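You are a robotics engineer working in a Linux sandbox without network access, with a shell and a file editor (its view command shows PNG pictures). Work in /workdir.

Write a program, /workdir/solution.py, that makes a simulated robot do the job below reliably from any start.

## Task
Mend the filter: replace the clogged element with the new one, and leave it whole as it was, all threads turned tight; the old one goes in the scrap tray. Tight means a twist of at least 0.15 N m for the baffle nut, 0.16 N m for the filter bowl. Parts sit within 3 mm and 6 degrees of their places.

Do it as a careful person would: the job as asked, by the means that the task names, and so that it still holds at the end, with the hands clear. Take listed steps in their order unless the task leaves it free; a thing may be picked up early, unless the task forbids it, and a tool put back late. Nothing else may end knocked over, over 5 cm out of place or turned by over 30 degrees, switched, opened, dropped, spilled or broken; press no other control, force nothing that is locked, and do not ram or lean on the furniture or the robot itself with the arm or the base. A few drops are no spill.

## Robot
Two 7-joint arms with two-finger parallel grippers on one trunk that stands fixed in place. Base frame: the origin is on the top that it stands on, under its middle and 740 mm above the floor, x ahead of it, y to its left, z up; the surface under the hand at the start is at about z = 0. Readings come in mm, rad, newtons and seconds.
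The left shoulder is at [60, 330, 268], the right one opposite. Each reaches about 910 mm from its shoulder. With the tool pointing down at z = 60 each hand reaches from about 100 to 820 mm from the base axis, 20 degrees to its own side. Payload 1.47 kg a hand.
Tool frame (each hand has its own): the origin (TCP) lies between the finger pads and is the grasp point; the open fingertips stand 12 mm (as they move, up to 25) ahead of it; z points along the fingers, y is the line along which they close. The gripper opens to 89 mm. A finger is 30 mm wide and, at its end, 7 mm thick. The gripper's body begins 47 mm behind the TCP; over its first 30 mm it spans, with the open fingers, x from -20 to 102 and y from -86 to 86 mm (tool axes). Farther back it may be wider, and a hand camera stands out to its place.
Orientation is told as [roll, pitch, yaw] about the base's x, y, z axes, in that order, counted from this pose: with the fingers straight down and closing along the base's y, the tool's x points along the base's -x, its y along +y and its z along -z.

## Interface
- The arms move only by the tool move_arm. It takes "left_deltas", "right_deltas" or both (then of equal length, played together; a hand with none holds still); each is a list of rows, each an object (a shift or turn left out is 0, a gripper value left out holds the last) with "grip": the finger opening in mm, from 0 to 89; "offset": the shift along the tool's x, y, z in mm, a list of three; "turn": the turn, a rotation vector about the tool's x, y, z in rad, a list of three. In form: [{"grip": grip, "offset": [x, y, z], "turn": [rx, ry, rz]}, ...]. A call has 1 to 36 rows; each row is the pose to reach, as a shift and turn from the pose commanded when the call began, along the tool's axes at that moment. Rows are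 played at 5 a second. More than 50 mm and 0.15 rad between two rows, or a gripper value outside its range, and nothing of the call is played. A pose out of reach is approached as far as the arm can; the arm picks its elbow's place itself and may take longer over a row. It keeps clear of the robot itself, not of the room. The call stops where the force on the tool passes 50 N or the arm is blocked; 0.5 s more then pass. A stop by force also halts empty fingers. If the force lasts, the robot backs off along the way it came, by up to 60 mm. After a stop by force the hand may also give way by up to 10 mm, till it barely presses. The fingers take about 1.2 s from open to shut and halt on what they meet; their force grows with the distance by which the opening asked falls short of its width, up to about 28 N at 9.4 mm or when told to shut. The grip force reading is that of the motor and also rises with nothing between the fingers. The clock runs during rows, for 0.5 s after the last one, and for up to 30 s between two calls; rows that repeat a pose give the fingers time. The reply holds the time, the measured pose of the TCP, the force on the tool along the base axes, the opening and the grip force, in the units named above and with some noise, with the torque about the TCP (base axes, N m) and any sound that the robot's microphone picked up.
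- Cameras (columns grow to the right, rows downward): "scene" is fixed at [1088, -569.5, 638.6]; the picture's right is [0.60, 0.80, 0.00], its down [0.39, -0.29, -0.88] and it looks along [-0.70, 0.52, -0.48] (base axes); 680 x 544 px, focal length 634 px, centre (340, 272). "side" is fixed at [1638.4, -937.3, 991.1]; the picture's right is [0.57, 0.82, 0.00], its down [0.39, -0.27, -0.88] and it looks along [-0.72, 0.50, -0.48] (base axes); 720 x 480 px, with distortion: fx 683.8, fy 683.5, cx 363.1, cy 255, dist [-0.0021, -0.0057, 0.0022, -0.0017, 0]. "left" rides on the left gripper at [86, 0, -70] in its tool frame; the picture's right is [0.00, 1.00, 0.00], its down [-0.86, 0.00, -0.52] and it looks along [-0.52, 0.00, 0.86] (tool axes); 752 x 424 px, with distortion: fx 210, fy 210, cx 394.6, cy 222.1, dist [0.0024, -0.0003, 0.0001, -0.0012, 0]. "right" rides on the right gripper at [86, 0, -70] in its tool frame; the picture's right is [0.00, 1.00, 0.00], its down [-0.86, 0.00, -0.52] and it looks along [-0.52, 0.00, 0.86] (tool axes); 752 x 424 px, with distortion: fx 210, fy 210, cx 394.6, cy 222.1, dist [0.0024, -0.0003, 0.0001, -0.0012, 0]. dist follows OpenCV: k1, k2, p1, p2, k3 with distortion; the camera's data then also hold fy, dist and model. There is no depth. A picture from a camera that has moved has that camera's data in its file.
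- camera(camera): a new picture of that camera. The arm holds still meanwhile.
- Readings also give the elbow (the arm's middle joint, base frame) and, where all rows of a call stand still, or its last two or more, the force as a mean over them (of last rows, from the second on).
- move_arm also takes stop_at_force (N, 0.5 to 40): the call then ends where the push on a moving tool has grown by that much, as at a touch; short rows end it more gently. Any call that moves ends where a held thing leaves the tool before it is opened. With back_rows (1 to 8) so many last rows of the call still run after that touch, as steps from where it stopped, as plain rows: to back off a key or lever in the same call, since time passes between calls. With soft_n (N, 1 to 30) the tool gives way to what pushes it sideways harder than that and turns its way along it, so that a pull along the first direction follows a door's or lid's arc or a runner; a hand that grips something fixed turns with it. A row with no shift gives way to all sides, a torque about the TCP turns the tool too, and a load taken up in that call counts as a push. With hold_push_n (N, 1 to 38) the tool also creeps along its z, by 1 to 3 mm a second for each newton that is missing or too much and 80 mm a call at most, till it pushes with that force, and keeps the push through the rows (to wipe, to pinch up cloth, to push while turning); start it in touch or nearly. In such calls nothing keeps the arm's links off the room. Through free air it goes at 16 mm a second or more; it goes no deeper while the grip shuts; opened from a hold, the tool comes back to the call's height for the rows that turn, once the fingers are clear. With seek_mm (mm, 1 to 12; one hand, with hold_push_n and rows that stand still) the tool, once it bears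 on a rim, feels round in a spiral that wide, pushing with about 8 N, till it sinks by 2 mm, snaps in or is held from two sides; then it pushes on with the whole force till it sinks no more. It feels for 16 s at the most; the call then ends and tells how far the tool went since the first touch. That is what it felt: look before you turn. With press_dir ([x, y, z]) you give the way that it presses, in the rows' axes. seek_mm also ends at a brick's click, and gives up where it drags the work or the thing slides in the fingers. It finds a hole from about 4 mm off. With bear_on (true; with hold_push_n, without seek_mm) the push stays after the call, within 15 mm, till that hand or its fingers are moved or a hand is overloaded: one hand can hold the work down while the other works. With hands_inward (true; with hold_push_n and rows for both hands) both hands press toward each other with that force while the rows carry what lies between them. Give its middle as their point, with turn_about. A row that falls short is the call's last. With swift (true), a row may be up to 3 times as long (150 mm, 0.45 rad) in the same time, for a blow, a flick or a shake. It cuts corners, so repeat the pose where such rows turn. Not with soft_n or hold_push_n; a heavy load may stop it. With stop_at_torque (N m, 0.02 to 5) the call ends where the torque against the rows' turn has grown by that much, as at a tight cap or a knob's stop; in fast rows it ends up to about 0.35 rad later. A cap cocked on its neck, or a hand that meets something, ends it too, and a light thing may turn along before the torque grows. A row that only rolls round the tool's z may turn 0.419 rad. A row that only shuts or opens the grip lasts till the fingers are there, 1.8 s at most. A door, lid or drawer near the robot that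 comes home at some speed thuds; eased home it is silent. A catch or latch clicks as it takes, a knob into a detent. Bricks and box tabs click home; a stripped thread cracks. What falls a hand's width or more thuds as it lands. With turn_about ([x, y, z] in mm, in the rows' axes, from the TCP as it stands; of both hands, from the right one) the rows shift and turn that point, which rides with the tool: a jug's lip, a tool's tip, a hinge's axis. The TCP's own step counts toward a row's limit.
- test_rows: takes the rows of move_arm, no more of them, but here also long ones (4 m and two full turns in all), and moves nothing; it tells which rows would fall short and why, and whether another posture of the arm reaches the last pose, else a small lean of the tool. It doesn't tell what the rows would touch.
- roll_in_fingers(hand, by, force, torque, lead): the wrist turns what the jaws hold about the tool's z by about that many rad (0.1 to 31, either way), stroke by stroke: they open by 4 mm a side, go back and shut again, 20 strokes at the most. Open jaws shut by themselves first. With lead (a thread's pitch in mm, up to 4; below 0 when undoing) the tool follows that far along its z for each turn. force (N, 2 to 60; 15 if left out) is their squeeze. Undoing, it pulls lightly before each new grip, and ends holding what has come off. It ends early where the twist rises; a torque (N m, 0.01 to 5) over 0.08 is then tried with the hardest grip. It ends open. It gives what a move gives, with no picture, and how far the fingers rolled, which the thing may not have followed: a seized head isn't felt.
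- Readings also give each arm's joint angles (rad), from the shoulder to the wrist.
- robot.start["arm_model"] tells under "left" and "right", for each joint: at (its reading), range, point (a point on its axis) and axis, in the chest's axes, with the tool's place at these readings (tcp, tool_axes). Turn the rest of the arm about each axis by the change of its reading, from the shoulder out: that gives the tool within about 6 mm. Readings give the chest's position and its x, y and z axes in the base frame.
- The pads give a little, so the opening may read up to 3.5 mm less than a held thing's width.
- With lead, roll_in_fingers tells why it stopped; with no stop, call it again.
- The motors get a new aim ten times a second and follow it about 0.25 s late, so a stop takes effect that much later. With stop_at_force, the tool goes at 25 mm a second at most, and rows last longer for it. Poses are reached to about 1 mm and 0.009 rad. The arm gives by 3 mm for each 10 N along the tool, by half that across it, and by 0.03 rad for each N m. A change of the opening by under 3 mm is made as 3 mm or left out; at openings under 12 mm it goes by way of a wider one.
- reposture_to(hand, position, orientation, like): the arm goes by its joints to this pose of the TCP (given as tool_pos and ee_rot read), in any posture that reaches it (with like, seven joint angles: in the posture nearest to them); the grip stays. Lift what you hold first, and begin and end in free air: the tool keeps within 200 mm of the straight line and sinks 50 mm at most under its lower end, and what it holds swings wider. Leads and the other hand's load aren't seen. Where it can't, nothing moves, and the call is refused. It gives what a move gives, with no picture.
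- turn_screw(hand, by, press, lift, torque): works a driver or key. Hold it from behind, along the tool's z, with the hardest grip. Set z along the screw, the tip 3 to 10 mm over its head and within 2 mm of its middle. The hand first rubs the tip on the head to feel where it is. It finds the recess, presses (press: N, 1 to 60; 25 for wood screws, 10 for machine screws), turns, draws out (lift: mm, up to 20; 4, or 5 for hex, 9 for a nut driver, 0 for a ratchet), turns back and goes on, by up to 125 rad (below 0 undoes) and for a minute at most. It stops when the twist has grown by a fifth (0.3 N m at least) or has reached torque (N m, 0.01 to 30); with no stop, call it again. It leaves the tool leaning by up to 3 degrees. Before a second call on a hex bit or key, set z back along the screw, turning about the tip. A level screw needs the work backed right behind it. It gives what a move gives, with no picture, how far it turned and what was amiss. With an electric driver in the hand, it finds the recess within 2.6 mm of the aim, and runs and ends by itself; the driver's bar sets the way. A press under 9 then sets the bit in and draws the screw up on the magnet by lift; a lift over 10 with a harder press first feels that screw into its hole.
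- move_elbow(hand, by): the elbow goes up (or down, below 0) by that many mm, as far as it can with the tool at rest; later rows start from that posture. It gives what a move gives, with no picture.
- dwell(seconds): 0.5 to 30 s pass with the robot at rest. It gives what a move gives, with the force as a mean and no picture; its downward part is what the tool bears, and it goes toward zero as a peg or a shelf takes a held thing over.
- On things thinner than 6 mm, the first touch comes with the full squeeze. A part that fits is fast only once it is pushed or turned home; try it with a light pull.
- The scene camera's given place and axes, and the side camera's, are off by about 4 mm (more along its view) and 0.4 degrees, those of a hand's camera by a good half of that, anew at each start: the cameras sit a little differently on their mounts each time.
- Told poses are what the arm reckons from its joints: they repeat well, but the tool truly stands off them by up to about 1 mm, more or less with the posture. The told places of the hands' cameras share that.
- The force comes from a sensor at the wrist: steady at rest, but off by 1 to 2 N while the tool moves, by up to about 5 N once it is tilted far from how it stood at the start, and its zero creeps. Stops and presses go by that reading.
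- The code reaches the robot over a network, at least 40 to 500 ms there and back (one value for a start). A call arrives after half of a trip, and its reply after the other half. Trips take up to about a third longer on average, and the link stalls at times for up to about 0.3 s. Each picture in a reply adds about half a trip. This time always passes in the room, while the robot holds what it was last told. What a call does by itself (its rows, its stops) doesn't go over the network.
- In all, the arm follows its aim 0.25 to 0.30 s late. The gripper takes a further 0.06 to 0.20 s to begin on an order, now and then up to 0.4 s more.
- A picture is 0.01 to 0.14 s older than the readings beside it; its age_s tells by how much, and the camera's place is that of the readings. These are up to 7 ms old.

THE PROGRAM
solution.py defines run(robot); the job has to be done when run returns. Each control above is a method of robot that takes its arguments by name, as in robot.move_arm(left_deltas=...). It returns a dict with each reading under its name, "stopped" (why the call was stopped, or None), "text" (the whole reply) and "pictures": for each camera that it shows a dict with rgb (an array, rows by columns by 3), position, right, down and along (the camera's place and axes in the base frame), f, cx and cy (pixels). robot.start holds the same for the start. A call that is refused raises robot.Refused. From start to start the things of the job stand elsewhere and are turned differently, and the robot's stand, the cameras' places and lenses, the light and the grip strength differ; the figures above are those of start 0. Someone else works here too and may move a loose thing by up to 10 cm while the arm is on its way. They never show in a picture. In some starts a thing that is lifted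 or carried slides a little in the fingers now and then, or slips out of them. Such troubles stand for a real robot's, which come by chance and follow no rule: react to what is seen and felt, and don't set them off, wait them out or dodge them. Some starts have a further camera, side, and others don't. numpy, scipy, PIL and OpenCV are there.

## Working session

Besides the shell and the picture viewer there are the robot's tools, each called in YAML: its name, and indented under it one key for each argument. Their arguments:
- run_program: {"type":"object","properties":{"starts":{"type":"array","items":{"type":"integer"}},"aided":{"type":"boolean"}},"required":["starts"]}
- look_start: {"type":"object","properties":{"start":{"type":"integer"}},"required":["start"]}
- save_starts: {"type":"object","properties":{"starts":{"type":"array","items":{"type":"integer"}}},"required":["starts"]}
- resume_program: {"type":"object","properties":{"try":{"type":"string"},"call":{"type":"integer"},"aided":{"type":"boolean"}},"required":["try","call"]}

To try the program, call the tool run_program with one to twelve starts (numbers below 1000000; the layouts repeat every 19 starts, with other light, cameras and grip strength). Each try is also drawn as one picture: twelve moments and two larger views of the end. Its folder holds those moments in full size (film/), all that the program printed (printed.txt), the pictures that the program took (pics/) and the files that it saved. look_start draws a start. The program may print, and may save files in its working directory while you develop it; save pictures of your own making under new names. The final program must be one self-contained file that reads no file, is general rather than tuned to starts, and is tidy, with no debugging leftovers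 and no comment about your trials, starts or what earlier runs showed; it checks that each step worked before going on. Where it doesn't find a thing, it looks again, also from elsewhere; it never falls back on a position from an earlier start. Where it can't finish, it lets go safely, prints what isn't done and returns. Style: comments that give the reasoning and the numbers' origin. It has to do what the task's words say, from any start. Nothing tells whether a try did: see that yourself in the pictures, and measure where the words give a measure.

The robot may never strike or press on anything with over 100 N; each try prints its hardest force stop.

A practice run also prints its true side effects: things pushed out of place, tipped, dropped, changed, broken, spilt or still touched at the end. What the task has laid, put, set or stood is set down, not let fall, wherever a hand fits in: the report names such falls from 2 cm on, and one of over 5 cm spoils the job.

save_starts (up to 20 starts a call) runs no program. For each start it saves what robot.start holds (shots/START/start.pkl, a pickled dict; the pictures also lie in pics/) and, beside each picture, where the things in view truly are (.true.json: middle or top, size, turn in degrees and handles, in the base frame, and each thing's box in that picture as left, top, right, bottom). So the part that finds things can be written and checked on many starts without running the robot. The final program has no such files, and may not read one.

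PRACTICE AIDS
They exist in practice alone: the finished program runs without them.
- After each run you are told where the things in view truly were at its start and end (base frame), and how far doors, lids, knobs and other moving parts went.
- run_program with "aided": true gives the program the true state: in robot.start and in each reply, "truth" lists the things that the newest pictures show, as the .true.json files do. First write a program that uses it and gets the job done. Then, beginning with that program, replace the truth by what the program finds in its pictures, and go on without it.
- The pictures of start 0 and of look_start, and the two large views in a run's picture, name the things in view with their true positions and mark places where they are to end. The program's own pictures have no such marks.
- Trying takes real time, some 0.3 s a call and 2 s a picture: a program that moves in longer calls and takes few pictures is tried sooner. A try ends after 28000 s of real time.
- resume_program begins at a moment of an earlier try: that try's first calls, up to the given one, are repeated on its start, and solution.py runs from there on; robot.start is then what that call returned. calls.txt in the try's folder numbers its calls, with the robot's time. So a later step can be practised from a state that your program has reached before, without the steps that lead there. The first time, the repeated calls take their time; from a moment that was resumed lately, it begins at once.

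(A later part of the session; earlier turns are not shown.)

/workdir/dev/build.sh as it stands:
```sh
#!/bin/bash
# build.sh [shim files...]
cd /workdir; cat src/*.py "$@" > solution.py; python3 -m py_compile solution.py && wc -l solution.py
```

run_program:
  starts: [397,314,410,411,412,413]
  aided: true

```text
start 397: the program ran to its end; ended at 946 s after 198 calls; force stops 0; side effects: none; picture: runs/040_start397/film.png
truly, at the start (base frame, mm): new element middle [215.0, -222.0, 17.0], turned 127.0 degrees; baffle nut middle [193.0, 50.0, 103.0], turned -90.0 degrees; filter bowl middle [193.0, 50.0, 101.0], turned -90.0 degrees; bowl guard middle [193.0, 50.0, 82.0], turned -90.0 degrees; clogged element middle [193.0, 50.0, 79.0], turned -90.0 degrees; filter scrap top [217.0, 221.0, 4.0], turned -113.0 degrees; leaflet middle [508.0, -39.0, 133.0], turned -89.0 degrees; scrap tray middle [217.0, 221.0, 15.0], turned -113.0 degrees
truly, at the end (base frame, mm): new element middle [193.0, 50.0, 79.0], turned 137.0 degrees; baffle nut middle [193.0, 50.0, 103.0], turned -108.0 degrees; filter bowl middle [193.0, 50.0, 101.0], turned -82.0 degrees; bowl guard middle [193.0, 50.0, 82.0], turned -90.0 degrees; clogged element middle [218.0, 222.0, 21.0], turned -61.0 degrees; filter scrap top [217.0, 221.0, 4.0], turned -113.0 degrees
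The filter is mended.

start 314: the program ran to its end; ended at 901 s after 197 calls; force stops 0; side effects: none; picture: runs/040_start314/film.png
truly, at the start (base frame, mm): new element middle [378.0, -82.0, 17.0], turned 87.0 degrees; baffle nut middle [243.0, -111.0, 103.0], turned -45.0 degrees; filter bowl middle [243.0, -111.0, 101.0], turned -45.0 degrees; bowl guard middle [243.0, -111.0, 82.0], turned -45.0 degrees; clogged element middle [243.0, -111.0, 79.0], turned -45.0 degrees; filter scrap top [137.0, 87.0, 4.0], turned -84.0 degrees; leaflet middle [586.0, 61.0, 133.0], turned -31.0 degrees
truly, at the end (base frame, mm): new element middle [242.0, -112.0, 79.0], turned 101.0 degrees; baffle nut middle [243.0, -111.0, 103.0], turned -45.0 degrees; filter bowl middle [243.0, -111.0, 101.0], turned -29.0 degrees; bowl guard middle [243.0, -111.0, 82.0], turned -42.0 degrees; clogged element middle [136.0, 85.0, 21.0], turned -70.0 degrees; filter scrap top [137.0, 87.0, 4.0], turned -84.0 degrees
The filter is mended.

start 410: the program ran to its end; ended at 1001 s after 208 calls; force stops 0; side effects: none; picture: runs/040_start410/film.png
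truly, at the start (base frame, mm): new element middle [403.0, -256.0, 17.0], turned 147.0 degrees; baffle nut middle [313.0, -182.0, 103.0], turned -45.0 degrees; filter bowl middle [313.0, -182.0, 101.0], turned -45.0 degrees; bowl guard middle [313.0, -182.0, 82.0], turned -45.0 degrees; clogged element middle [313.0, -182.0, 79.0], turned -45.0 degrees; filter scrap top [179.0, -48.0, 4.0], turned -19.0 degrees; leaflet middle [540.0, -8.0, 133.0], turned -48.0 degrees; scrap tray middle [179.0, -48.0, 15.0], turned -19.0 degrees
truly, at the end (base frame, mm): new element middle [313.0, -182.0, 79.0], turned 178.0 degrees; baffle nut middle [313.0, -182.0, 103.0], turned -49.0 degrees; filter bowl middle [313.0, -182.0, 101.0], turned -33.0 degrees; bowl guard middle [313.0, -182.0, 82.0], turned -47.0 degrees; clogged element middle [175.0, -50.0, 21.0], turned -6.0 degrees; filter scrap top [179.0, -48.0, 4.0], turned -19.0 degrees
The filter is mended.

start 411: the program ran to its end; ended at 1017 s after 219 calls; force stops 0; side effects: none; picture: runs/040_start411/film.png
truly, at the start (base frame, mm): new element middle [623.0, -99.0, 17.0], turned -146.0 degrees; baffle nut middle [500.0, -57.0, 103.0], turned 0.0 degrees; filter bowl middle [500.0, -57.0, 101.0], turned 0.0 degrees; bowl guard middle [500.0, -57.0, 82.0], turned 0.0 degrees; clogged element middle [500.0, -57.0, 79.0], turned 0.0 degrees; filter scrap top [206.0, -23.0, 4.0], turned -13.0 degrees; leaflet middle [582.0, 218.0, 133.0], turned 8.0 degrees; scrap tray middle [206.0, -23.0, 15.0], turned -13.0 degrees
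truly, at the end (base frame, mm): new element middle [500.0, -58.0, 79.0], turned -136.0 degrees; baffle nut middle [500.0, -57.0, 103.0], turned -18.0 degrees; filter bowl middle [500.0, -57.0, 101.0], turned 12.0 degrees; bowl guard middle [500.0, -57.0, 82.0], turned 0.0 degrees; clogged element middle [206.0, -26.0, 21.0], turned 32.0 degrees; filter scrap top [206.0, -23.0, 4.0], turned -13.0 degrees
The filter is mended.

start 412: the program ran to its end; ended at 980 s after 260 calls; force stops 0; side effects: none; picture: runs/040_start412/film.png
truly, at the start (base frame, mm): new element middle [457.0, -343.0, 17.0], turned 13.0 degrees; baffle nut middle [207.0, -217.0, 103.0], turned -45.0 degrees; filter bowl middle [207.0, -217.0, 101.0], turned -45.0 degrees; bowl guard middle [207.0, -217.0, 82.0], turned -45.0 degrees; clogged element middle [207.0, -217.0, 79.0], turned -45.0 degrees; filter scrap top [104.0, 102.0, 4.0], turned -67.0 degrees; leaflet middle [511.0, -69.0, 133.0], turned -32.0 degrees
truly, at the end (base frame, mm): new element middle [207.0, -217.0, 79.0], turned -20.0 degrees; baffle nut middle [207.0, -217.0, 103.0], turned -53.0 degrees; filter bowl middle [207.0, -217.0, 101.0], turned -29.0 degrees; bowl guard middle [207.0, -217.0, 82.0], turned -47.0 degrees; clogged element middle [103.0, 101.0, 21.0], turned -34.0 degrees; filter scrap top [104.0, 102.0, 4.0], turned -67.0 degrees
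The filter is mended.

start 413: the program ran to its end; ended at 969 s after 204 calls; force stops 0; side effects: none; picture: runs/040_start413/film.png
truly, at the start (base frame, mm): new element middle [425.0, -104.0, 17.0], turned 89.0 degrees; baffle nut middle [313.0, -182.0, 103.0], turned -45.0 degrees; filter bowl middle [313.0, -182.0, 101.0], turned -45.0 degrees; bowl guard middle [313.0, -182.0, 82.0], turned -45.0 degrees; clogged element middle [313.0, -182.0, 79.0], turned -45.0 degrees; filter scrap top [203.0, -32.0, 4.0], turned -60.0 degrees; leaflet middle [633.0, -49.0, 133.0], turned -43.0 degrees; scrap tray middle [203.0, -32.0, 15.0], turned -60.0 degrees
truly, at the end (base frame, mm): new element middle [313.0, -181.0, 79.0], turned 87.0 degrees; baffle nut middle [313.0, -182.0, 103.0], turned -66.0 degrees; filter bowl middle [313.0, -182.0, 101.0], turned -28.0 degrees; bowl guard middle [313.0, -182.0, 82.0], turned -44.0 degrees; clogged element middle [204.0, -33.0, 21.0], turned -27.0 degrees; filter scrap top [203.0, -32.0, 4.0], turned -60.0 degrees
The filter is mended.
```

```bash
cd /workdir && for d in runs/040_*; do echo "$d: $(grep -E 'SLIDE bowl guard' $d/log.txt | cut -c20-) first touch $(grep -E '^-- touch' $d/log.txt | head -1 | awk '{print $(NF-2)}') last $(grep -E '^-- touch' $d/log.txt | tail -1 | awk '{print $(NF-2)}') w $(grep -A0 'heard: pop' $d/log.txt | grep -o 'w=[0-9.]*')"; done; grep -c "" runs/040_start412/calls.txt; awk '{print $4}' runs/040_start412/calls.txt | sort | uniq -c
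```

```text
runs/040_start314:  [-0.21, -0.19, -2.54] high -2.5 first touch 0.6 last -2.5 w w=54.4
runs/040_start397:  [-0.49, 0.2, 0.87] high 0.9 first touch 0.6 last 0.9 w w=53.8
runs/040_start410:  [-0.44, 0.32, -0.13] high -0.4 first touch 0.1 last 28.0 w w=54.4
runs/040_start411:  [-0.39, 0.32, 0.59] high 0.4 first touch 0.8 last 0.4 w w=54.3
runs/040_start412:  [-0.38, -0.45, 1.23] high 0.3 first touch 0.0 last 9.6 w w=54.2
runs/040_start413:  [-0.4, -0.24, 0.15] high 0.3 first touch 0.1 last 0.3 w w=54.4
260
     35 camera
    146 move_arm
     14 roll_in_fingers
     65 test_rows
```

```bash
cd /workdir && for r in 032 036 039 040; do echo "$r: $(for d in runs/${r}_*; do grep -E '^-- touch' $d/log.txt | tail -1 | awk '{printf "%s ", $(NF-2)}'; done)"; done; for s in 410 412; do grep -n -A22 ">> mount bowl guard" runs/040_start$s/log.txt >/dev/null; awk '/>> mount bowl guard/{f=1} f' runs/040_start$s/log.txt | grep -E "^  [0-9]|in_hand|touch" | sed -n 5,16p | cut -c1-200; done
```

```text
032: -2.8 0.1 0.1 0.3 34.4 1.1 0.6 0.4 
036: 1.0 0.7 0.4 0.9 0.5 0.1 0.6 0.9 0.4 0.4 
039: 17.9 0.7 0.9 0.6 3.0 0.8 0.9 0.3 0.7 32.7 0.1 0.3 
040: -2.5 0.9 28.0 0.4 9.6 0.3 
  940.2 r move [375.4, -421.7, 60.2] roll=3.15 t=0.00 w=54.4 F=[0.7, -0.3, -0.5] J=[-0.1, -0.2, -0.0] 
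-- in_hand right [0.0, 0.0, 60.0] (2.5,2.5) -> [0.09, 0.22, 60.0] cpu 0.1
  943.5 r move [376.1, -420.8, 180.6] roll=3.14 t=0.00 w=54.4 F=[0.6, -0.2, -1.0] J=[-0.1, -0.2, -0.1] 
  947.6 r move [313.2, -182.2, 237.6] roll=3.14 t=-0.01 w=54.4 F=[0.5, -0.3, -1.0] J=[0.4, 0.1, 0.1] 
  948.9 r move [314.5, -181.0, 219.6] roll=3.14 t=0.00 w=54.4 F=[0.6, -0.3, -1.0] J=[0.4, 0.1, 0.1] 
  953.7 r move [314.5, -181.1, 145.2] roll=3.14 t=0.01 w=54.4 F=[1.2, -0.2, -1.5] J=[0.4, 0.2, 0.1] ["stopped in row 21 (right hand): the force on the tool changed by as much as was asked; the command
  955.1 r move [314.7, -181.2, 141.4] roll=3.14 t=-0.00 w=54.4 F=[0.9, 0.4, -1.4] J=[0.4, 0.2, 0.1] ["stopped in row 3 (right hand): the force on the tool changed by as much as was asked; the commande
  956.4 r move [314.9, -181.2, 139.7] roll=3.14 t=0.00 w=54.4 F=[1.2, 2.6, -0.8] J=[0.4, 0.2, 0.1] ["stopped in row 3 (right hand): the force on the tool changed by as much as was asked; the commanded
  957.6 r move [314.7, -180.8, 138.5] roll=3.14 t=-0.00 w=54.4 F=[3.9, 2.3, -2.5] J=[0.4, 0.2, 0.1] ["stopped in row 3 (right hand): the force on the tool changed by as much as was asked; the commande
  958.8 r move [314.6, -180.7, 139.0] roll=3.14 t=0.00 w=54.4 F=[3.5, 2.7, -1.8] J=[0.4, 0.2, 0.1] ["stopped in row 2 (right hand): the force on the tool changed by as much as was asked; the commanded
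-- touch [314.24, -181.42, 110.0, 3.67, 0.0] 111.0 -> 28.0 cpu 0.0
-- in_hand right [0.09, 0.22, 63.0] _ -> [-0.76, 0.32, 61.03] cpu 0.1
  924.1 r move [327.4, -478.7, 60.0] roll=3.16 t=0.00 w=54.2 F=[0.2, -1.3, 0.3] J=[-0.1, -0.4, -0.2] 
-- in_hand right [0.0, 0.0, 60.0] (2.5,2.5) -> [-0.09, 0.74, 60.0] cpu 0.1
  927.1 r move [327.8, -478.2, 179.7] roll=3.16 t=0.00 w=54.2 F=[0.1, -1.1, -0.6] J=[-0.2, -0.3, -0.2] 
  931.6 r move [207.6, -216.9, 238.2] roll=3.14 t=-0.00 w=54.2 F=[0.0, -0.9, -0.6] J=[0.5, 0.1, 0.1] 
  932.8 r move [206.9, -217.9, 219.0] roll=3.14 t=-0.00 w=54.2 F=[-0.2, -1.3, -0.2] J=[0.5, 0.1, 0.1] 
  939.7 r move [207.0, -217.1, 122.2] roll=3.14 t=0.00 w=54.2 F=[0.9, -0.4, -0.7] J=[1.5, -0.9, -0.9] ["stopped in row 27 (right hand): the force on the tool changed by as much as was asked; the comma
  940.8 r move [207.1, -217.6, 121.4] roll=3.14 t=0.00 w=54.2 F=[0.2, -0.9, -0.7] J=[1.5, -0.9, -0.9] ["stopped in row 3 (right hand): the force on the tool changed by as much as was asked; the comman
  941.8 r move [206.8, -217.1, 120.3] roll=3.14 t=0.00 w=54.2 F=[-0.3, -0.6, -0.4] J=[1.5, -0.9, -0.9] ["stopped in row 2 (right hand): the force on the tool changed by as much as was asked; the comma
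  942.7 r move [206.8, -217.2, 120.6] roll=3.14 t=0.00 w=54.2 F=[2.8, 1.8, -1.6] J=[1.5, -0.9, -0.9] ["stopped in row 2 (right hand): the force on the tool changed by as much as was asked; the command
-- touch [206.6, -217.37, 110.0, 3.8, 0.0] 111.0 -> 9.6 cpu 0.0
-- in_hand right [-0.09, 0.74, 63.0] _ -> [-0.36, 0.26, 59.47] cpu 0.1
  961.7 r move [207.9, -215.8, 111.3] roll=3.13 t=-0.01 w=54.2 F=[-1.1, -8.5, 6.6] J=[1.4, -0.9, -0.9] ['the right tool went since the first touch: [0.7, 1.1, 0.0]']
```

```bash
cd /workdir && cp dev/src_039/*.py src/ && dev/build.sh && grep -n -E "open\(['\"]|pickle|truth|import " solution.py; md5sum solution.py
```

```text
1341 solution.py
10:from contextlib import suppress
11:from copy import copy
12:from dataclasses import dataclass
13:from itertools import cycle, product
15:import cv2
16:import numpy as np
17:from scipy.spatial.transform import Rotation
7eb059d288121a0cba662de0ee7dd129  solution.py
```

run_program:
  starts: [1007,1008,1009,1010,1011,1012,1013,1014,1015,1016,1017,1018]
  aided: false

```text
start 1007: the program ran to its end; ended at 980 s after 219 calls; force stops 0; side effects: none; picture: runs/041_start1007/film.png
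truly, at the start (base frame, mm): new element middle [647.0, -43.0, 17.0], turned 54.0 degrees; baffle nut middle [500.0, -57.0, 103.0], turned 0.0 degrees; filter bowl middle [500.0, -57.0, 101.0], turned 0.0 degrees; bowl guard middle [500.0, -57.0, 82.0], turned 0.0 degrees; clogged element middle [500.0, -57.0, 79.0], turned 0.0 degrees; filter scrap top [199.0, -135.0, 4.0], turned 12.0 degrees; leaflet middle [623.0, 190.0, 133.0], turned -4.0 degrees; scrap tray middle [199.0, -135.0, 15.0], turned 12.0 degrees
truly, at the end (base frame, mm): new element middle [499.0, -57.0, 79.0], turned 60.0 degrees; baffle nut middle [500.0, -57.0, 103.0], turned -75.0 degrees; filter bowl middle [500.0, -57.0, 101.0], turned 14.0 degrees; bowl guard middle [500.0, -57.0, 82.0], turned 1.0 degrees; clogged element middle [200.0, -135.0, 21.0], turned 58.0 degrees; filter scrap top [199.0, -135.0, 4.0], turned 12.0 degrees
The filter is mended.

start 1008: the program ran to its end; ended at 996 s after 212 calls; force stops 0; side effects: none; picture: runs/041_start1008/film.png
truly, at the start (base frame, mm): new element middle [429.0, -139.0, 17.0], turned 120.0 degrees; baffle nut middle [207.0, -76.0, 103.0], turned -45.0 degrees; filter bowl middle [207.0, -76.0, 101.0], turned -45.0 degrees; bowl guard middle [207.0, -76.0, 82.0], turned -45.0 degrees; clogged element middle [207.0, -76.0, 79.0], turned -45.0 degrees; filter scrap top [85.0, 149.0, 4.0], turned -34.0 degrees; leaflet middle [490.0, 75.0, 133.0], turned -60.0 degrees
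truly, at the end (base frame, mm): new element middle [207.0, -76.0, 79.0], turned -171.0 degrees; baffle nut middle [207.0, -76.0, 103.0], turned 94.0 degrees; filter bowl middle [207.0, -76.0, 101.0], turned -39.0 degrees; bowl guard middle [207.0, -76.0, 82.0], turned -45.0 degrees; clogged element middle [87.0, 150.0, 21.0], turned -37.0 degrees; filter scrap top [85.0, 149.0, 4.0], turned -34.0 degrees
Setback: the baffle nut has moved.
The filter is mended.

start 1009: the program ran to its end; ended at 1003 s after 204 calls; force stops 0; side effects: none; picture: runs/041_start1009/film.png
truly, at the start (base frame, mm): new element middle [496.0, 158.0, 17.0], turned -33.0 degrees; baffle nut middle [600.0, 57.0, 103.0], turned -180.0 degrees; filter bowl middle [600.0, 57.0, 101.0], turned 180.0 degrees; bowl guard middle [600.0, 57.0, 82.0], turned 180.0 degrees; filter scrap top [767.0, 48.0, 4.0], turned -174.0 degrees
truly, at the end (base frame, mm): new element middle [601.0, 57.0, 79.0], turned -37.0 degrees; baffle nut middle [600.0, 57.0, 103.0], turned 168.0 degrees; filter bowl middle [600.0, 57.0, 101.0], turned -167.0 degrees; bowl guard middle [600.0, 57.0, 82.0], turned 179.0 degrees; clogged element middle [746.0, 42.0, 21.0], turned -176.0 degrees; filter scrap top [767.0, 48.0, 4.0], turned -174.0 degrees
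The filter is mended.

start 1010: the program ran to its end; ended at 1004 s after 198 calls; force stops 0; side effects: none; picture: runs/041_start1010/film.png
truly, at the start (base frame, mm): new element middle [369.0, -247.0, 17.0], turned -152.0 degrees; baffle nut middle [172.0, -182.0, 103.0], turned -45.0 degrees; filter bowl middle [172.0, -182.0, 101.0], turned -45.0 degrees; bowl guard middle [172.0, -182.0, 82.0], turned -45.0 degrees; clogged element middle [172.0, -182.0, 79.0], turned -45.0 degrees; filter scrap top [108.0, 106.0, 4.0], turned -74.0 degrees; leaflet middle [474.0, 41.0, 133.0], turned -48.0 degrees
truly, at the end (base frame, mm): new element middle [171.0, -182.0, 79.0], turned -113.0 degrees; baffle nut middle [172.0, -182.0, 103.0], turned -65.0 degrees; filter bowl middle [172.0, -182.0, 101.0], turned -31.0 degrees; bowl guard middle [172.0, -182.0, 82.0], turned -45.0 degrees; clogged element middle [108.0, 105.0, 21.0], turned -68.0 degrees; filter scrap top [108.0, 106.0, 4.0], turned -74.0 degrees
The filter is mended.

start 1011: the program ran to its end; ended at 945 s after 207 calls; force stops 0; side effects: none; picture: runs/041_start1011/film.png
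truly, at the start (base frame, mm): new element middle [424.0, -161.0, 17.0], turned 67.0 degrees; baffle nut middle [313.0, -182.0, 103.0], turned -45.0 degrees; filter bowl middle [313.0, -182.0, 101.0], turned -45.0 degrees; bowl guard middle [313.0, -182.0, 82.0], turned -45.0 degrees; clogged element middle [313.0, -182.0, 79.0], turned -45.0 degrees; filter scrap top [154.0, 95.0, 4.0], turned -23.0 degrees; leaflet middle [524.0, 116.0, 133.0], turned -65.0 degrees
truly, at the end (base frame, mm): new element middle [314.0, -181.0, 79.0], turned 71.0 degrees; baffle nut middle [313.0, -182.0, 103.0], turned -41.0 degrees; filter bowl middle [313.0, -182.0, 101.0], turned -37.0 degrees; bowl guard middle [313.0, -182.0, 82.0], turned -44.0 degrees; clogged element middle [152.0, 93.0, 21.0], turned 4.0 degrees; filter scrap top [154.0, 95.0, 4.0], turned -23.0 degrees
Setback: the baffle nut has moved.
The filter is mended.

start 1012: the program ran to its end; ended at 947 s after 195 calls; force stops 0; side effects: none; picture: runs/041_start1012/film.png
truly, at the start (base frame, mm): new element middle [488.0, -53.0, 17.0], turned -142.0 degrees; baffle nut middle [600.0, 57.0, 103.0], turned 180.0 degrees; filter bowl middle [600.0, 57.0, 101.0], turned 180.0 degrees; bowl guard middle [600.0, 57.0, 82.0], turned 180.0 degrees; clogged element middle [600.0, 57.0, 79.0], turned 180.0 degrees; filter scrap top [832.0, 154.0, 4.0], turned 147.0 degrees
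truly, at the end (base frame, mm): new element middle [601.0, 57.0, 79.0], turned -128.0 degrees; baffle nut middle [600.0, 57.0, 103.0], turned 178.0 degrees; filter bowl middle [600.0, 57.0, 101.0], turned -168.0 degrees; bowl guard middle [600.0, 57.0, 82.0], turned 180.0 degrees; clogged element middle [817.0, 163.0, 21.0], turned -165.0 degrees; filter scrap top [832.0, 154.0, 4.0], turned 147.0 degrees
The filter is mended.

start 1013: the program ran to its end; ended at 939 s after 193 calls; force stops 0; side effects: none; picture: runs/041_start1013/film.png
truly, at the start (base frame, mm): new element middle [128.0, -91.0, 17.0], turned 119.0 degrees; baffle nut middle [193.0, -150.0, 103.0], turned -90.0 degrees; filter bowl middle [193.0, -150.0, 101.0], turned -90.0 degrees; bowl guard middle [193.0, -150.0, 82.0], turned -90.0 degrees; clogged element middle [193.0, -150.0, 79.0], turned -90.0 degrees; filter scrap top [192.0, 142.0, 4.0], turned -113.0 degrees; leaflet middle [590.0, -84.0, 133.0], turned -80.0 degrees; scrap tray middle [192.0, 142.0, 15.0], turned -113.0 degrees
truly, at the end (base frame, mm): new element middle [192.0, -150.0, 79.0], turned -171.0 degrees; baffle nut middle [193.0, -150.0, 103.0], turned -101.0 degrees; filter bowl middle [193.0, -150.0, 101.0], turned -78.0 degrees; bowl guard middle [193.0, -150.0, 82.0], turned -91.0 degrees; clogged element middle [201.0, 159.0, 21.0], turned -70.0 degrees; filter scrap top [192.0, 142.0, 4.0], turned -113.0 degrees
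The filter is mended.

start 1014: the program ran to its end; ended at 1004 s after 209 calls; force stops 0; side effects: none; picture: runs/041_start1014/film.png
truly, at the start (base frame, mm): new element middle [514.0, -351.0, 17.0], turned 170.0 degrees; baffle nut middle [278.0, -146.0, 103.0], turned -45.0 degrees; filter bowl middle [278.0, -146.0, 101.0], turned -45.0 degrees; bowl guard middle [278.0, -146.0, 82.0], turned -45.0 degrees; clogged element middle [278.0, -146.0, 79.0], turned -45.0 degrees; filter scrap top [180.0, 86.0, 4.0], turned -81.0 degrees; leaflet middle [510.0, 89.0, 133.0], turned -51.0 degrees; scrap tray middle [180.0, 86.0, 15.0], turned -81.0 degrees
truly, at the end (base frame, mm): new element middle [277.0, -147.0, 79.0], turned -146.0 degrees; baffle nut middle [278.0, -146.0, 103.0], turned -74.0 degrees; filter bowl middle [278.0, -146.0, 101.0], turned -32.0 degrees; bowl guard middle [278.0, -146.0, 82.0], turned -43.0 degrees; clogged element middle [182.0, 88.0, 21.0], turned -65.0 degrees; filter scrap top [180.0, 86.0, 4.0], turned -81.0 degrees
The filter is mended.

start 1015: the program ran to its end; ended at 998 s after 196 calls; force stops 0; side effects: none; picture: runs/041_start1015/film.png
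truly, at the start (base frame, mm): new element middle [538.0, 174.0, 17.0], turned -69.0 degrees; baffle nut middle [600.0, 57.0, 103.0], turned 180.0 degrees; filter bowl middle [600.0, 57.0, 101.0], turned 180.0 degrees; bowl guard middle [600.0, 57.0, 82.0], turned 180.0 degrees; clogged element middle [600.0, 57.0, 79.0], turned 180.0 degrees; filter scrap top [870.0, -4.0, 4.0], turned -173.0 degrees
truly, at the end (base frame, mm): new element middle [600.0, 58.0, 79.0], turned -78.0 degrees; baffle nut middle [600.0, 57.0, 103.0], turned 178.0 degrees; filter bowl middle [600.0, 57.0, 101.0], turned -168.0 degrees; bowl guard middle [600.0, 57.0, 82.0], turned -179.0 degrees; clogged element middle [851.0, -8.0, 21.0], turned -175.0 degrees; filter scrap top [870.0, -4.0, 4.0], turned -173.0 degrees
The filter is mended.

start 1016: the program ran to its end; ended at 989 s after 222 calls; force stops 0; side effects: none; picture: runs/041_start1016/film.png
truly, at the start (base frame, mm): new element middle [618.0, -50.0, 17.0], turned -48.0 degrees; baffle nut middle [600.0, 57.0, 103.0], turned -180.0 degrees; filter bowl middle [600.0, 57.0, 101.0], turned 180.0 degrees; bowl guard middle [600.0, 57.0, 82.0], turned 180.0 degrees; clogged element middle [600.0, 57.0, 79.0], turned -180.0 degrees; filter scrap top [783.0, 122.0, 4.0], turned 161.0 degrees; leaflet middle [592.0, -322.0, 133.0], turned -171.0 degrees
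truly, at the end (base frame, mm): new element middle [600.0, 58.0, 79.0], turned -25.0 degrees; baffle nut middle [600.0, 57.0, 103.0], turned 168.0 degrees; filter bowl middle [600.0, 57.0, 101.0], turned -168.0 degrees; bowl guard middle [600.0, 57.0, 82.0], turned 180.0 degrees; clogged element middle [765.0, 127.0, 21.0], turned -169.0 degrees; filter scrap top [783.0, 122.0, 4.0], turned 161.0 degrees
Setback: the baffle nut slipped out of the fingers.
The filter is mended.

start 1017: the program ran to its end; ended at 935 s after 198 calls; force stops 0; side effects: none; picture: runs/041_start1017/film.png
truly, at the start (base frame, mm): new element middle [378.0, -82.0, 17.0], turned 87.0 degrees; baffle nut middle [243.0, -111.0, 103.0], turned -45.0 degrees; filter bowl middle [243.0, -111.0, 101.0], turned -45.0 degrees; bowl guard middle [243.0, -111.0, 82.0], turned -45.0 degrees; clogged element middle [243.0, -111.0, 79.0], turned -45.0 degrees; filter scrap top [137.0, 87.0, 4.0], turned -84.0 degrees; leaflet middle [586.0, 61.0, 133.0], turned -31.0 degrees
truly, at the end (base frame, mm): new element middle [243.0, -110.0, 79.0], turned 171.0 degrees; baffle nut middle [243.0, -111.0, 103.0], turned -73.0 degrees; filter bowl middle [243.0, -111.0, 101.0], turned -32.0 degrees; bowl guard middle [243.0, -111.0, 82.0], turned -46.0 degrees; clogged element middle [137.0, 85.0, 21.0], turned -69.0 degrees; filter scrap top [137.0, 87.0, 4.0], turned -84.0 degrees
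The filter is mended.

start 1018: the program ran to its end; ended at 958 s after 218 calls; force stops 0; side effects: none; picture: runs/041_start1018/film.png
truly, at the start (base frame, mm): new element middle [403.0, -256.0, 17.0], turned 147.0 degrees; baffle nut middle [313.0, -182.0, 103.0], turned -45.0 degrees; filter bowl middle [313.0, -182.0, 101.0], turned -45.0 degrees; bowl guard middle [313.0, -182.0, 82.0], turned -45.0 degrees; clogged element middle [313.0, -182.0, 79.0], turned -45.0 degrees; filter scrap top [179.0, -48.0, 4.0], turned -19.0 degrees; leaflet middle [540.0, -8.0, 133.0], turned -48.0 degrees; scrap tray middle [179.0, -48.0, 15.0], turned -19.0 degrees
truly, at the end (base frame, mm): new element middle [313.0, -182.0, 79.0], turned -178.0 degrees; baffle nut middle [313.0, -182.0, 103.0], turned -77.0 degrees; filter bowl middle [313.0, -182.0, 101.0], turned -42.0 degrees; bowl guard middle [313.0, -182.0, 82.0], turned -38.0 degrees; clogged element middle [178.0, -51.0, 21.0], turned -7.0 degrees; filter scrap top [179.0, -48.0, 4.0], turned -19.0 degrees
Setback: the bowl guard slipped out of the fingers.
The filter is mended.
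```

run_program:
  starts: [1019,1020,1021,1022,1023,1024,1025,20001,31337,450123,777001,999983]
  aided: false

```text
start 1019: the program ran to its end; ended at 962 s after 200 calls; force stops 0; side effects: none; picture: runs/042_start1019/film.png
truly, at the start (base frame, mm): new element middle [623.0, -99.0, 17.0], turned -146.0 degrees; baffle nut middle [500.0, -57.0, 103.0], turned 0.0 degrees; filter bowl middle [500.0, -57.0, 101.0], turned 0.0 degrees; bowl guard middle [500.0, -57.0, 82.0], turned 0.0 degrees; clogged element middle [500.0, -57.0, 79.0], turned 0.0 degrees; filter scrap top [206.0, -23.0, 4.0], turned -13.0 degrees; leaflet middle [582.0, 218.0, 133.0], turned 8.0 degrees
truly, at the end (base frame, mm): new element middle [500.0, -56.0, 79.0], turned -136.0 degrees; baffle nut middle [500.0, -57.0, 103.0], turned -16.0 degrees; filter bowl middle [500.0, -57.0, 101.0], turned 15.0 degrees; bowl guard middle [500.0, -57.0, 82.0], turned -1.0 degrees; clogged element middle [206.0, -26.0, 21.0], turned 31.0 degrees; filter scrap top [206.0, -23.0, 4.0], turned -13.0 degrees
The filter is mended.

start 1020: the program ran to its end; ended at 965 s after 212 calls; force stops 0; side effects: none; picture: runs/042_start1020/film.png
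truly, at the start (base frame, mm): new element middle [457.0, -343.0, 17.0], turned 13.0 degrees; baffle nut middle [207.0, -217.0, 103.0], turned -45.0 degrees; filter bowl middle [207.0, -217.0, 101.0], turned -45.0 degrees; bowl guard middle [207.0, -217.0, 82.0], turned -45.0 degrees; clogged element middle [207.0, -217.0, 79.0], turned -45.0 degrees; filter scrap top [104.0, 102.0, 4.0], turned -67.0 degrees; leaflet middle [511.0, -69.0, 133.0], turned -32.0 degrees
truly, at the end (base frame, mm): new element middle [207.0, -217.0, 79.0], turned 179.0 degrees; baffle nut middle [207.0, -217.0, 103.0], turned -62.0 degrees; filter bowl middle [207.0, -217.0, 101.0], turned -31.0 degrees; bowl guard middle [207.0, -217.0, 82.0], turned -47.0 degrees; clogged element middle [103.0, 102.0, 21.0], turned -33.0 degrees; filter scrap top [104.0, 102.0, 4.0], turned -67.0 degrees
The filter is mended.

start 1021: the program ran to its end; ended at 975 s after 202 calls; force stops 0; side effects: none; picture: runs/042_start1021/film.png
truly, at the start (base frame, mm): new element middle [425.0, -104.0, 17.0], turned 89.0 degrees; baffle nut middle [313.0, -182.0, 103.0], turned -45.0 degrees; filter bowl middle [313.0, -182.0, 101.0], turned -45.0 degrees; bowl guard middle [313.0, -182.0, 82.0], turned -45.0 degrees; clogged element middle [313.0, -182.0, 79.0], turned -45.0 degrees; filter scrap top [203.0, -32.0, 4.0], turned -60.0 degrees; leaflet middle [633.0, -49.0, 133.0], turned -43.0 degrees; scrap tray middle [203.0, -32.0, 15.0], turned -60.0 degrees
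truly, at the end (base frame, mm): new element middle [313.0, -182.0, 79.0], turned 89.0 degrees; baffle nut middle [313.0, -182.0, 103.0], turned -54.0 degrees; filter bowl middle [313.0, -182.0, 101.0], turned -32.0 degrees; bowl guard middle [313.0, -182.0, 82.0], turned -45.0 degrees; clogged element middle [203.0, -30.0, 21.0], turned -28.0 degrees; filter scrap top [203.0, -32.0, 4.0], turned -60.0 degrees
The filter is mended.

start 1022: the program ran to its end; ended at 930 s after 196 calls; force stops 0; side effects: none; picture: runs/042_start1022/film.png
truly, at the start (base frame, mm): new element middle [415.0, 123.0, 17.0], turned -167.0 degrees; baffle nut middle [600.0, 57.0, 103.0], turned 180.0 degrees; filter bowl middle [600.0, 57.0, 101.0], turned 180.0 degrees; bowl guard middle [600.0, 57.0, 82.0], turned 180.0 degrees; clogged element middle [600.0, 57.0, 79.0], turned 180.0 degrees; filter scrap top [866.0, 147.0, 4.0], turned 150.0 degrees; leaflet middle [593.0, -217.0, 133.0], turned 165.0 degrees
truly, at the end (base frame, mm): new element middle [600.0, 57.0, 79.0], turned -164.0 degrees; baffle nut middle [600.0, 57.0, 103.0], turned 176.0 degrees; filter bowl middle [600.0, 57.0, 101.0], turned -167.0 degrees; bowl guard middle [600.0, 57.0, 82.0], turned 179.0 degrees; clogged element middle [848.0, 156.0, 21.0], turned -165.0 degrees; filter scrap top [866.0, 147.0, 4.0], turned 150.0 degrees
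The filter is mended.

start 1023: the program ran to its end; ended at 1004 s after 200 calls; force stops 0; side effects: none; picture: runs/042_start1023/film.png
truly, at the start (base frame, mm): new element middle [657.0, 134.0, 17.0], turned -49.0 degrees; baffle nut middle [600.0, 57.0, 103.0], turned 180.0 degrees; filter bowl middle [600.0, 57.0, 101.0], turned 180.0 degrees; bowl guard middle [600.0, 57.0, 82.0], turned 180.0 degrees; clogged element middle [600.0, 57.0, 79.0], turned 180.0 degrees; filter scrap top [888.0, 127.0, 4.0], turned 147.0 degrees; leaflet middle [698.0, -268.0, 133.0], turned -173.0 degrees
truly, at the end (base frame, mm): new element middle [599.0, 57.0, 79.0], turned 12.0 degrees; baffle nut middle [600.0, 57.0, 103.0], turned 173.0 degrees; filter bowl middle [600.0, 57.0, 101.0], turned -170.0 degrees; bowl guard middle [600.0, 57.0, 82.0], turned 179.0 degrees; clogged element middle [872.0, 137.0, 21.0], turned -166.0 degrees; filter scrap top [888.0, 127.0, 4.0], turned 147.0 degrees
The filter is mended.

start 1024: the program ran to its end; ended at 937 s after 192 calls; force stops 0; side effects: none; picture: runs/042_start1024/film.png
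truly, at the start (base frame, mm): new element middle [215.0, -222.0, 17.0], turned 127.0 degrees; baffle nut middle [193.0, 50.0, 103.0], turned -90.0 degrees; filter bowl middle [193.0, 50.0, 101.0], turned -90.0 degrees; bowl guard middle [193.0, 50.0, 82.0], turned -90.0 degrees; clogged element middle [193.0, 50.0, 79.0], turned -90.0 degrees; filter scrap top [217.0, 221.0, 4.0], turned -113.0 degrees; leaflet middle [508.0, -39.0, 133.0], turned -89.0 degrees; scrap tray middle [217.0, 221.0, 15.0], turned -113.0 degrees
truly, at the end (base frame, mm): new element middle [193.0, 49.0, 79.0], turned 136.0 degrees; baffle nut middle [193.0, 50.0, 103.0], turned -120.0 degrees; filter bowl middle [193.0, 50.0, 101.0], turned -77.0 degrees; bowl guard middle [193.0, 50.0, 82.0], turned -90.0 degrees; clogged element middle [219.0, 223.0, 21.0], turned -60.0 degrees; filter scrap top [217.0, 221.0, 4.0], turned -113.0 degrees
The filter is mended.

start 1025: the program ran to its end; ended at 966 s after 224 calls; force stops 0; side effects: none; picture: runs/042_start1025/film.png
truly, at the start (base frame, mm): new element middle [194.0, -278.0, 17.0], turned -4.0 degrees; baffle nut middle [193.0, -50.0, 103.0], turned -90.0 degrees; filter bowl middle [193.0, -50.0, 101.0], turned -90.0 degrees; bowl guard middle [193.0, -50.0, 82.0], turned -90.0 degrees; filter scrap top [284.0, 227.0, 4.0], turned -55.0 degrees; leaflet middle [501.0, -48.0, 133.0], turned -93.0 degrees; scrap tray middle [284.0, 227.0, 15.0], turned -55.0 degrees
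truly, at the end (base frame, mm): new element middle [193.0, -51.0, 79.0], turned 39.0 degrees; baffle nut middle [193.0, -50.0, 103.0], turned -98.0 degrees; filter bowl middle [193.0, -50.0, 101.0], turned -77.0 degrees; bowl guard middle [193.0, -50.0, 82.0], turned -90.0 degrees; clogged element middle [285.0, 229.0, 21.0], turned -104.0 degrees; filter scrap top [284.0, 227.0, 4.0], turned -55.0 degrees
The filter is mended.

start 20001: the program ran to its end; ended at 1027 s after 258 calls; force stops 0; side effects: none; picture: runs/042_start20001/film.png
truly, at the start (base frame, mm): new element middle [457.0, -343.0, 17.0], turned 13.0 degrees; baffle nut middle [207.0, -217.0, 103.0], turned -45.0 degrees; filter bowl middle [207.0, -217.0, 101.0], turned -45.0 degrees; bowl guard middle [207.0, -217.0, 82.0], turned -45.0 degrees; clogged element middle [207.0, -217.0, 79.0], turned -45.0 degrees; filter scrap top [104.0, 102.0, 4.0], turned -67.0 degrees; leaflet middle [511.0, -69.0, 133.0], turned -32.0 degrees
truly, at the end (base frame, mm): new element middle [207.0, -216.0, 79.0], turned -22.0 degrees; baffle nut middle [207.0, -217.0, 103.0], turned -48.0 degrees; filter bowl middle [207.0, -217.0, 101.0], turned -35.0 degrees; bowl guard middle [207.0, -217.0, 82.0], turned -46.0 degrees; clogged element middle [103.0, 102.0, 21.0], turned -34.0 degrees; filter scrap top [104.0, 102.0, 4.0], turned -67.0 degrees
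The filter is mended.

start 31337: the program ran to its end; ended at 952 s after 203 calls; force stops 0; side effects: none; picture: runs/042_start31337/film.png
truly, at the start (base frame, mm): new element middle [128.0, -91.0, 17.0], turned 119.0 degrees; baffle nut middle [193.0, -150.0, 103.0], turned -90.0 degrees; filter bowl middle [193.0, -150.0, 101.0], turned -90.0 degrees; bowl guard middle [193.0, -150.0, 82.0], turned -90.0 degrees; clogged element middle [193.0, -150.0, 79.0], turned -90.0 degrees; filter scrap top [192.0, 142.0, 4.0], turned -113.0 degrees; leaflet middle [590.0, -84.0, 133.0], turned -80.0 degrees
truly, at the end (base frame, mm): new element middle [193.0, -151.0, 79.0], turned -171.0 degrees; baffle nut middle [193.0, -150.0, 103.0], turned -103.0 degrees; filter bowl middle [193.0, -150.0, 101.0], turned -76.0 degrees; bowl guard middle [193.0, -150.0, 82.0], turned -91.0 degrees; clogged element middle [200.0, 162.0, 21.0], turned -70.0 degrees; filter scrap top [192.0, 142.0, 4.0], turned -113.0 degrees
The filter is mended.

start 450123: the program ran to its end; ended at 969 s after 209 calls; force stops 0; side effects: none; picture: runs/042_start450123/film.png
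truly, at the start (base frame, mm): new element middle [457.0, -343.0, 17.0], turned 13.0 degrees; baffle nut middle [207.0, -217.0, 103.0], turned -45.0 degrees; filter bowl middle [207.0, -217.0, 101.0], turned -45.0 degrees; bowl guard middle [207.0, -217.0, 82.0], turned -45.0 degrees; clogged element middle [207.0, -217.0, 79.0], turned -45.0 degrees; filter scrap top [104.0, 102.0, 4.0], turned -67.0 degrees; leaflet middle [511.0, -69.0, 133.0], turned -32.0 degrees
truly, at the end (base frame, mm): new element middle [207.0, -217.0, 79.0], turned 160.0 degrees; baffle nut middle [207.0, -217.0, 103.0], turned -62.0 degrees; filter bowl middle [207.0, -217.0, 101.0], turned -31.0 degrees; bowl guard middle [207.0, -217.0, 82.0], turned -46.0 degrees; clogged element middle [104.0, 101.0, 21.0], turned -34.0 degrees; filter scrap top [104.0, 102.0, 4.0], turned -67.0 degrees
The filter is mended.

start 777001: the program ran to its end; ended at 780 s after 263 calls; force stops 0; side effects: none; picture: runs/042_start777001/film.png
truly, at the start (base frame, mm): new element middle [415.0, 123.0, 17.0], turned -167.0 degrees; baffle nut middle [600.0, 57.0, 103.0], turned 180.0 degrees; filter bowl middle [600.0, 57.0, 101.0], turned 180.0 degrees; bowl guard middle [600.0, 57.0, 82.0], turned 180.0 degrees; clogged element middle [600.0, 57.0, 79.0], turned 180.0 degrees; filter scrap top [866.0, 147.0, 4.0], turned 150.0 degrees; leaflet middle [593.0, -217.0, 133.0], turned 165.0 degrees
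truly, at the end (base frame, mm): new element middle [600.0, 57.0, 79.0], turned 133.0 degrees; baffle nut middle [460.0, 105.0, 7.0], turned -29.0 degrees; filter bowl middle [418.0, 277.0, 51.0], turned -150.0 degrees; bowl guard middle [599.0, 257.0, 32.0], turned -161.0 degrees; clogged element middle [849.0, 157.0, 21.0], turned -166.0 degrees; filter scrap top [866.0, 147.0, 4.0], turned 150.0 degrees
Setback: the new element slipped out of the fingers.
Setback: the baffle nut slipped out of the fingers.
Setback: the fingers missed the baffle nut.
Setback: the fingers missed the baffle nut.
Setback: the fingers missed the baffle nut.
Setback: the fingers missed the baffle nut.
Setback: the fingers missed the baffle nut.
Setback: the fingers missed the baffle nut.
Setback: the baffle nut has moved.
Not done: screw on the baffle nut; screw on the filter bowl; snap on the bowl guard.

start 999983: the program ran to its end; ended at 963 s after 208 calls; force stops 0; side effects: none; picture: runs/042_start999983/film.png
truly, at the start (base frame, mm): new element middle [457.0, -343.0, 17.0], turned 13.0 degrees; baffle nut middle [207.0, -217.0, 103.0], turned -45.0 degrees; filter bowl middle [207.0, -217.0, 101.0], turned -45.0 degrees; bowl guard middle [207.0, -217.0, 82.0], turned -45.0 degrees; clogged element middle [207.0, -217.0, 79.0], turned -45.0 degrees; filter scrap top [104.0, 102.0, 4.0], turned -67.0 degrees; leaflet middle [511.0, -69.0, 133.0], turned -32.0 degrees
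truly, at the end (base frame, mm): new element middle [207.0, -218.0, 79.0], turned 179.0 degrees; baffle nut middle [207.0, -217.0, 103.0], turned -46.0 degrees; filter bowl middle [207.0, -217.0, 101.0], turned -32.0 degrees; bowl guard middle [207.0, -217.0, 82.0], turned -46.0 degrees; clogged element middle [104.0, 103.0, 21.0], turned -34.0 degrees; filter scrap top [104.0, 102.0, 4.0], turned -67.0 degrees
The filter is mended.
```

View /workdir/runs/041_start1018/film.png

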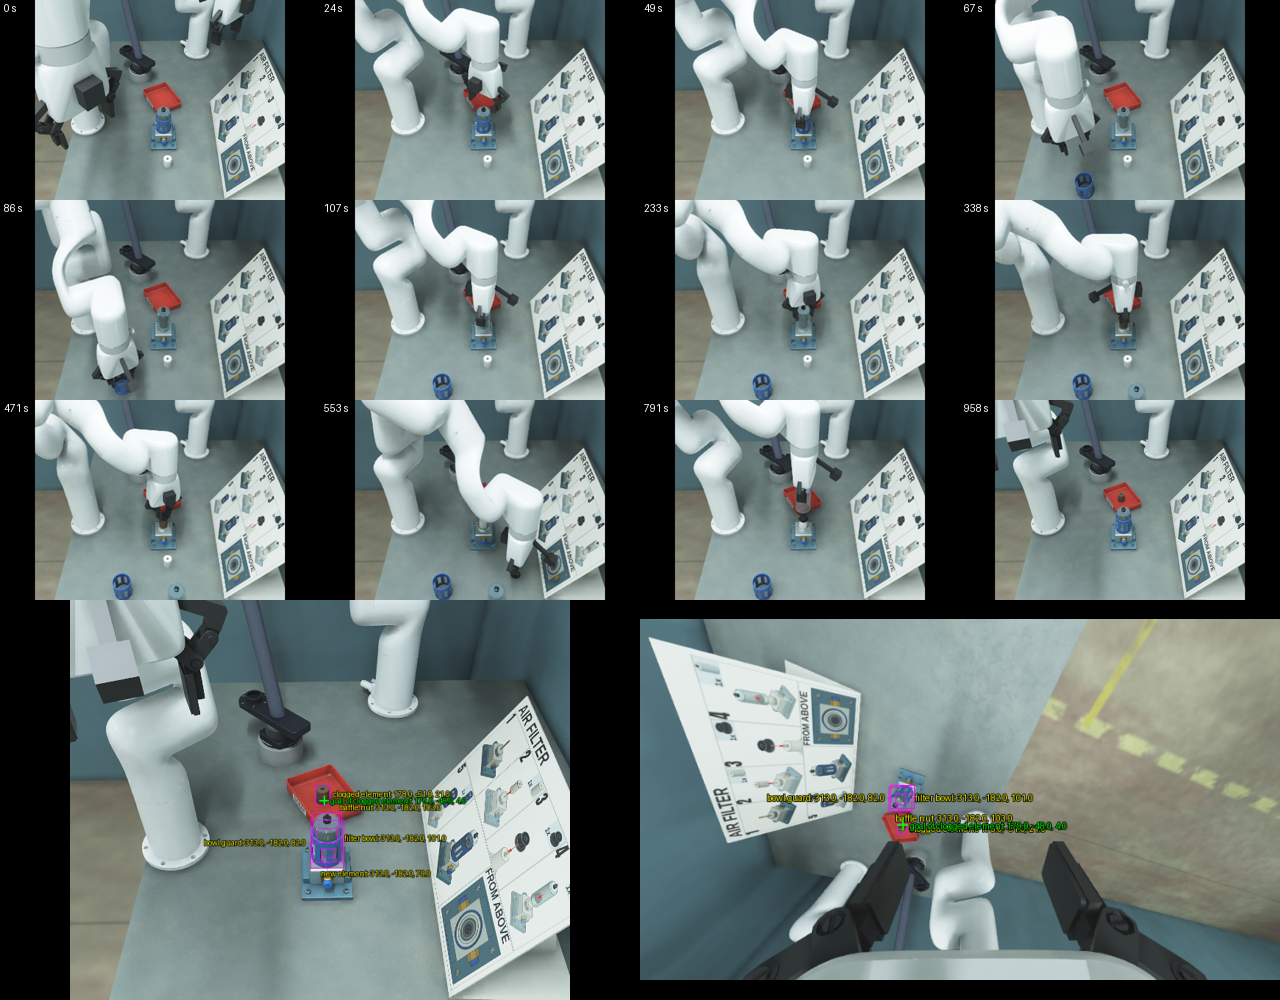

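```bash
cd /workdir; ls runs/042_start777001/pics | grep png | tail -32 | tr '\n' ' '; awk '{print $1, $2, $4}' runs/042_start777001/calls.txt | sed -n 150,200p | tr '\n' ';'
```

```text
136_left.png 138_left.png 142_left.png 148_left.png 152_left.png 155_left.png 158_left.png 160_left.png 168_left.png 173_left.png 176_left.png 178_left.png 182_left.png 193_left.png 195_left.png 199_left.png 205_left.png 209_left.png 212_left.png 214_left.png 222_left.png 224_left.png 238_left.png 240_left.png 248_left.png 251_left.png 264_left.png 266_left.png 275_left.png 277_left.png 290_left.png 292_left.png 150 582.3 camera;151 583.8 move_arm;152 587.0 move_arm;153 588.7 move_arm;154 588.9 camera;155 592.0 move_arm;156 592.2 test_rows;157 595.1 move_arm;158 596.3 move_arm;159 600.6 move_arm;160 601.9 move_arm;161 603.9 move_arm;162 604.0 test_rows;163 606.2 move_arm;164 606.4 camera;165 609.2 move_arm;166 609.4 camera;167 610.9 move_arm;168 613.4 move_arm;169 615.4 move_arm;170 615.6 camera;171 618.3 move_arm;172 619.9 move_arm;173 622.4 move_arm;174 622.6 test_rows;175 624.3 move_arm;176 624.5 camera;177 625.4 test_rows;178 630.1 move_arm;179 630.3 camera;180 631.2 test_rows;181 636.7 move_arm;182 636.9 camera;183 639.6 move_arm;184 639.8 camera;185 642.1 move_arm;186 644.4 move_arm;187 646.1 move_arm;188 647.7 move_arm;189 652.2 move_arm;190 652.4 test_rows;191 654.1 move_arm;192 654.3 camera;193 657.1 move_arm;194 657.3 camera;195 659.5 move_arm;196 661.9 move_arm;197 663.6 move_arm;198 664.9 move_arm;199 669.5 move_arm;200 669.7 test_rows;
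```

```bash
cd /workdir && python3 - <<'EOF'
import cv2, numpy as np
ims=[]
for n in (178,182,193,195,199,205,209,214,224,240):
    im=cv2.imread(f'runs/042_start777001/pics/{n}_left.png')[80:330,270:520]
    cv2.putText(im,str(n),(4,16),0,0.6,(0,255,255),2); ims.append(im)
cv2.imwrite('/tmp/x.png', np.vstack([np.hstack(ims[:5]),np.hstack(ims[5:])]))
EOF
```

```text
(no output)
```

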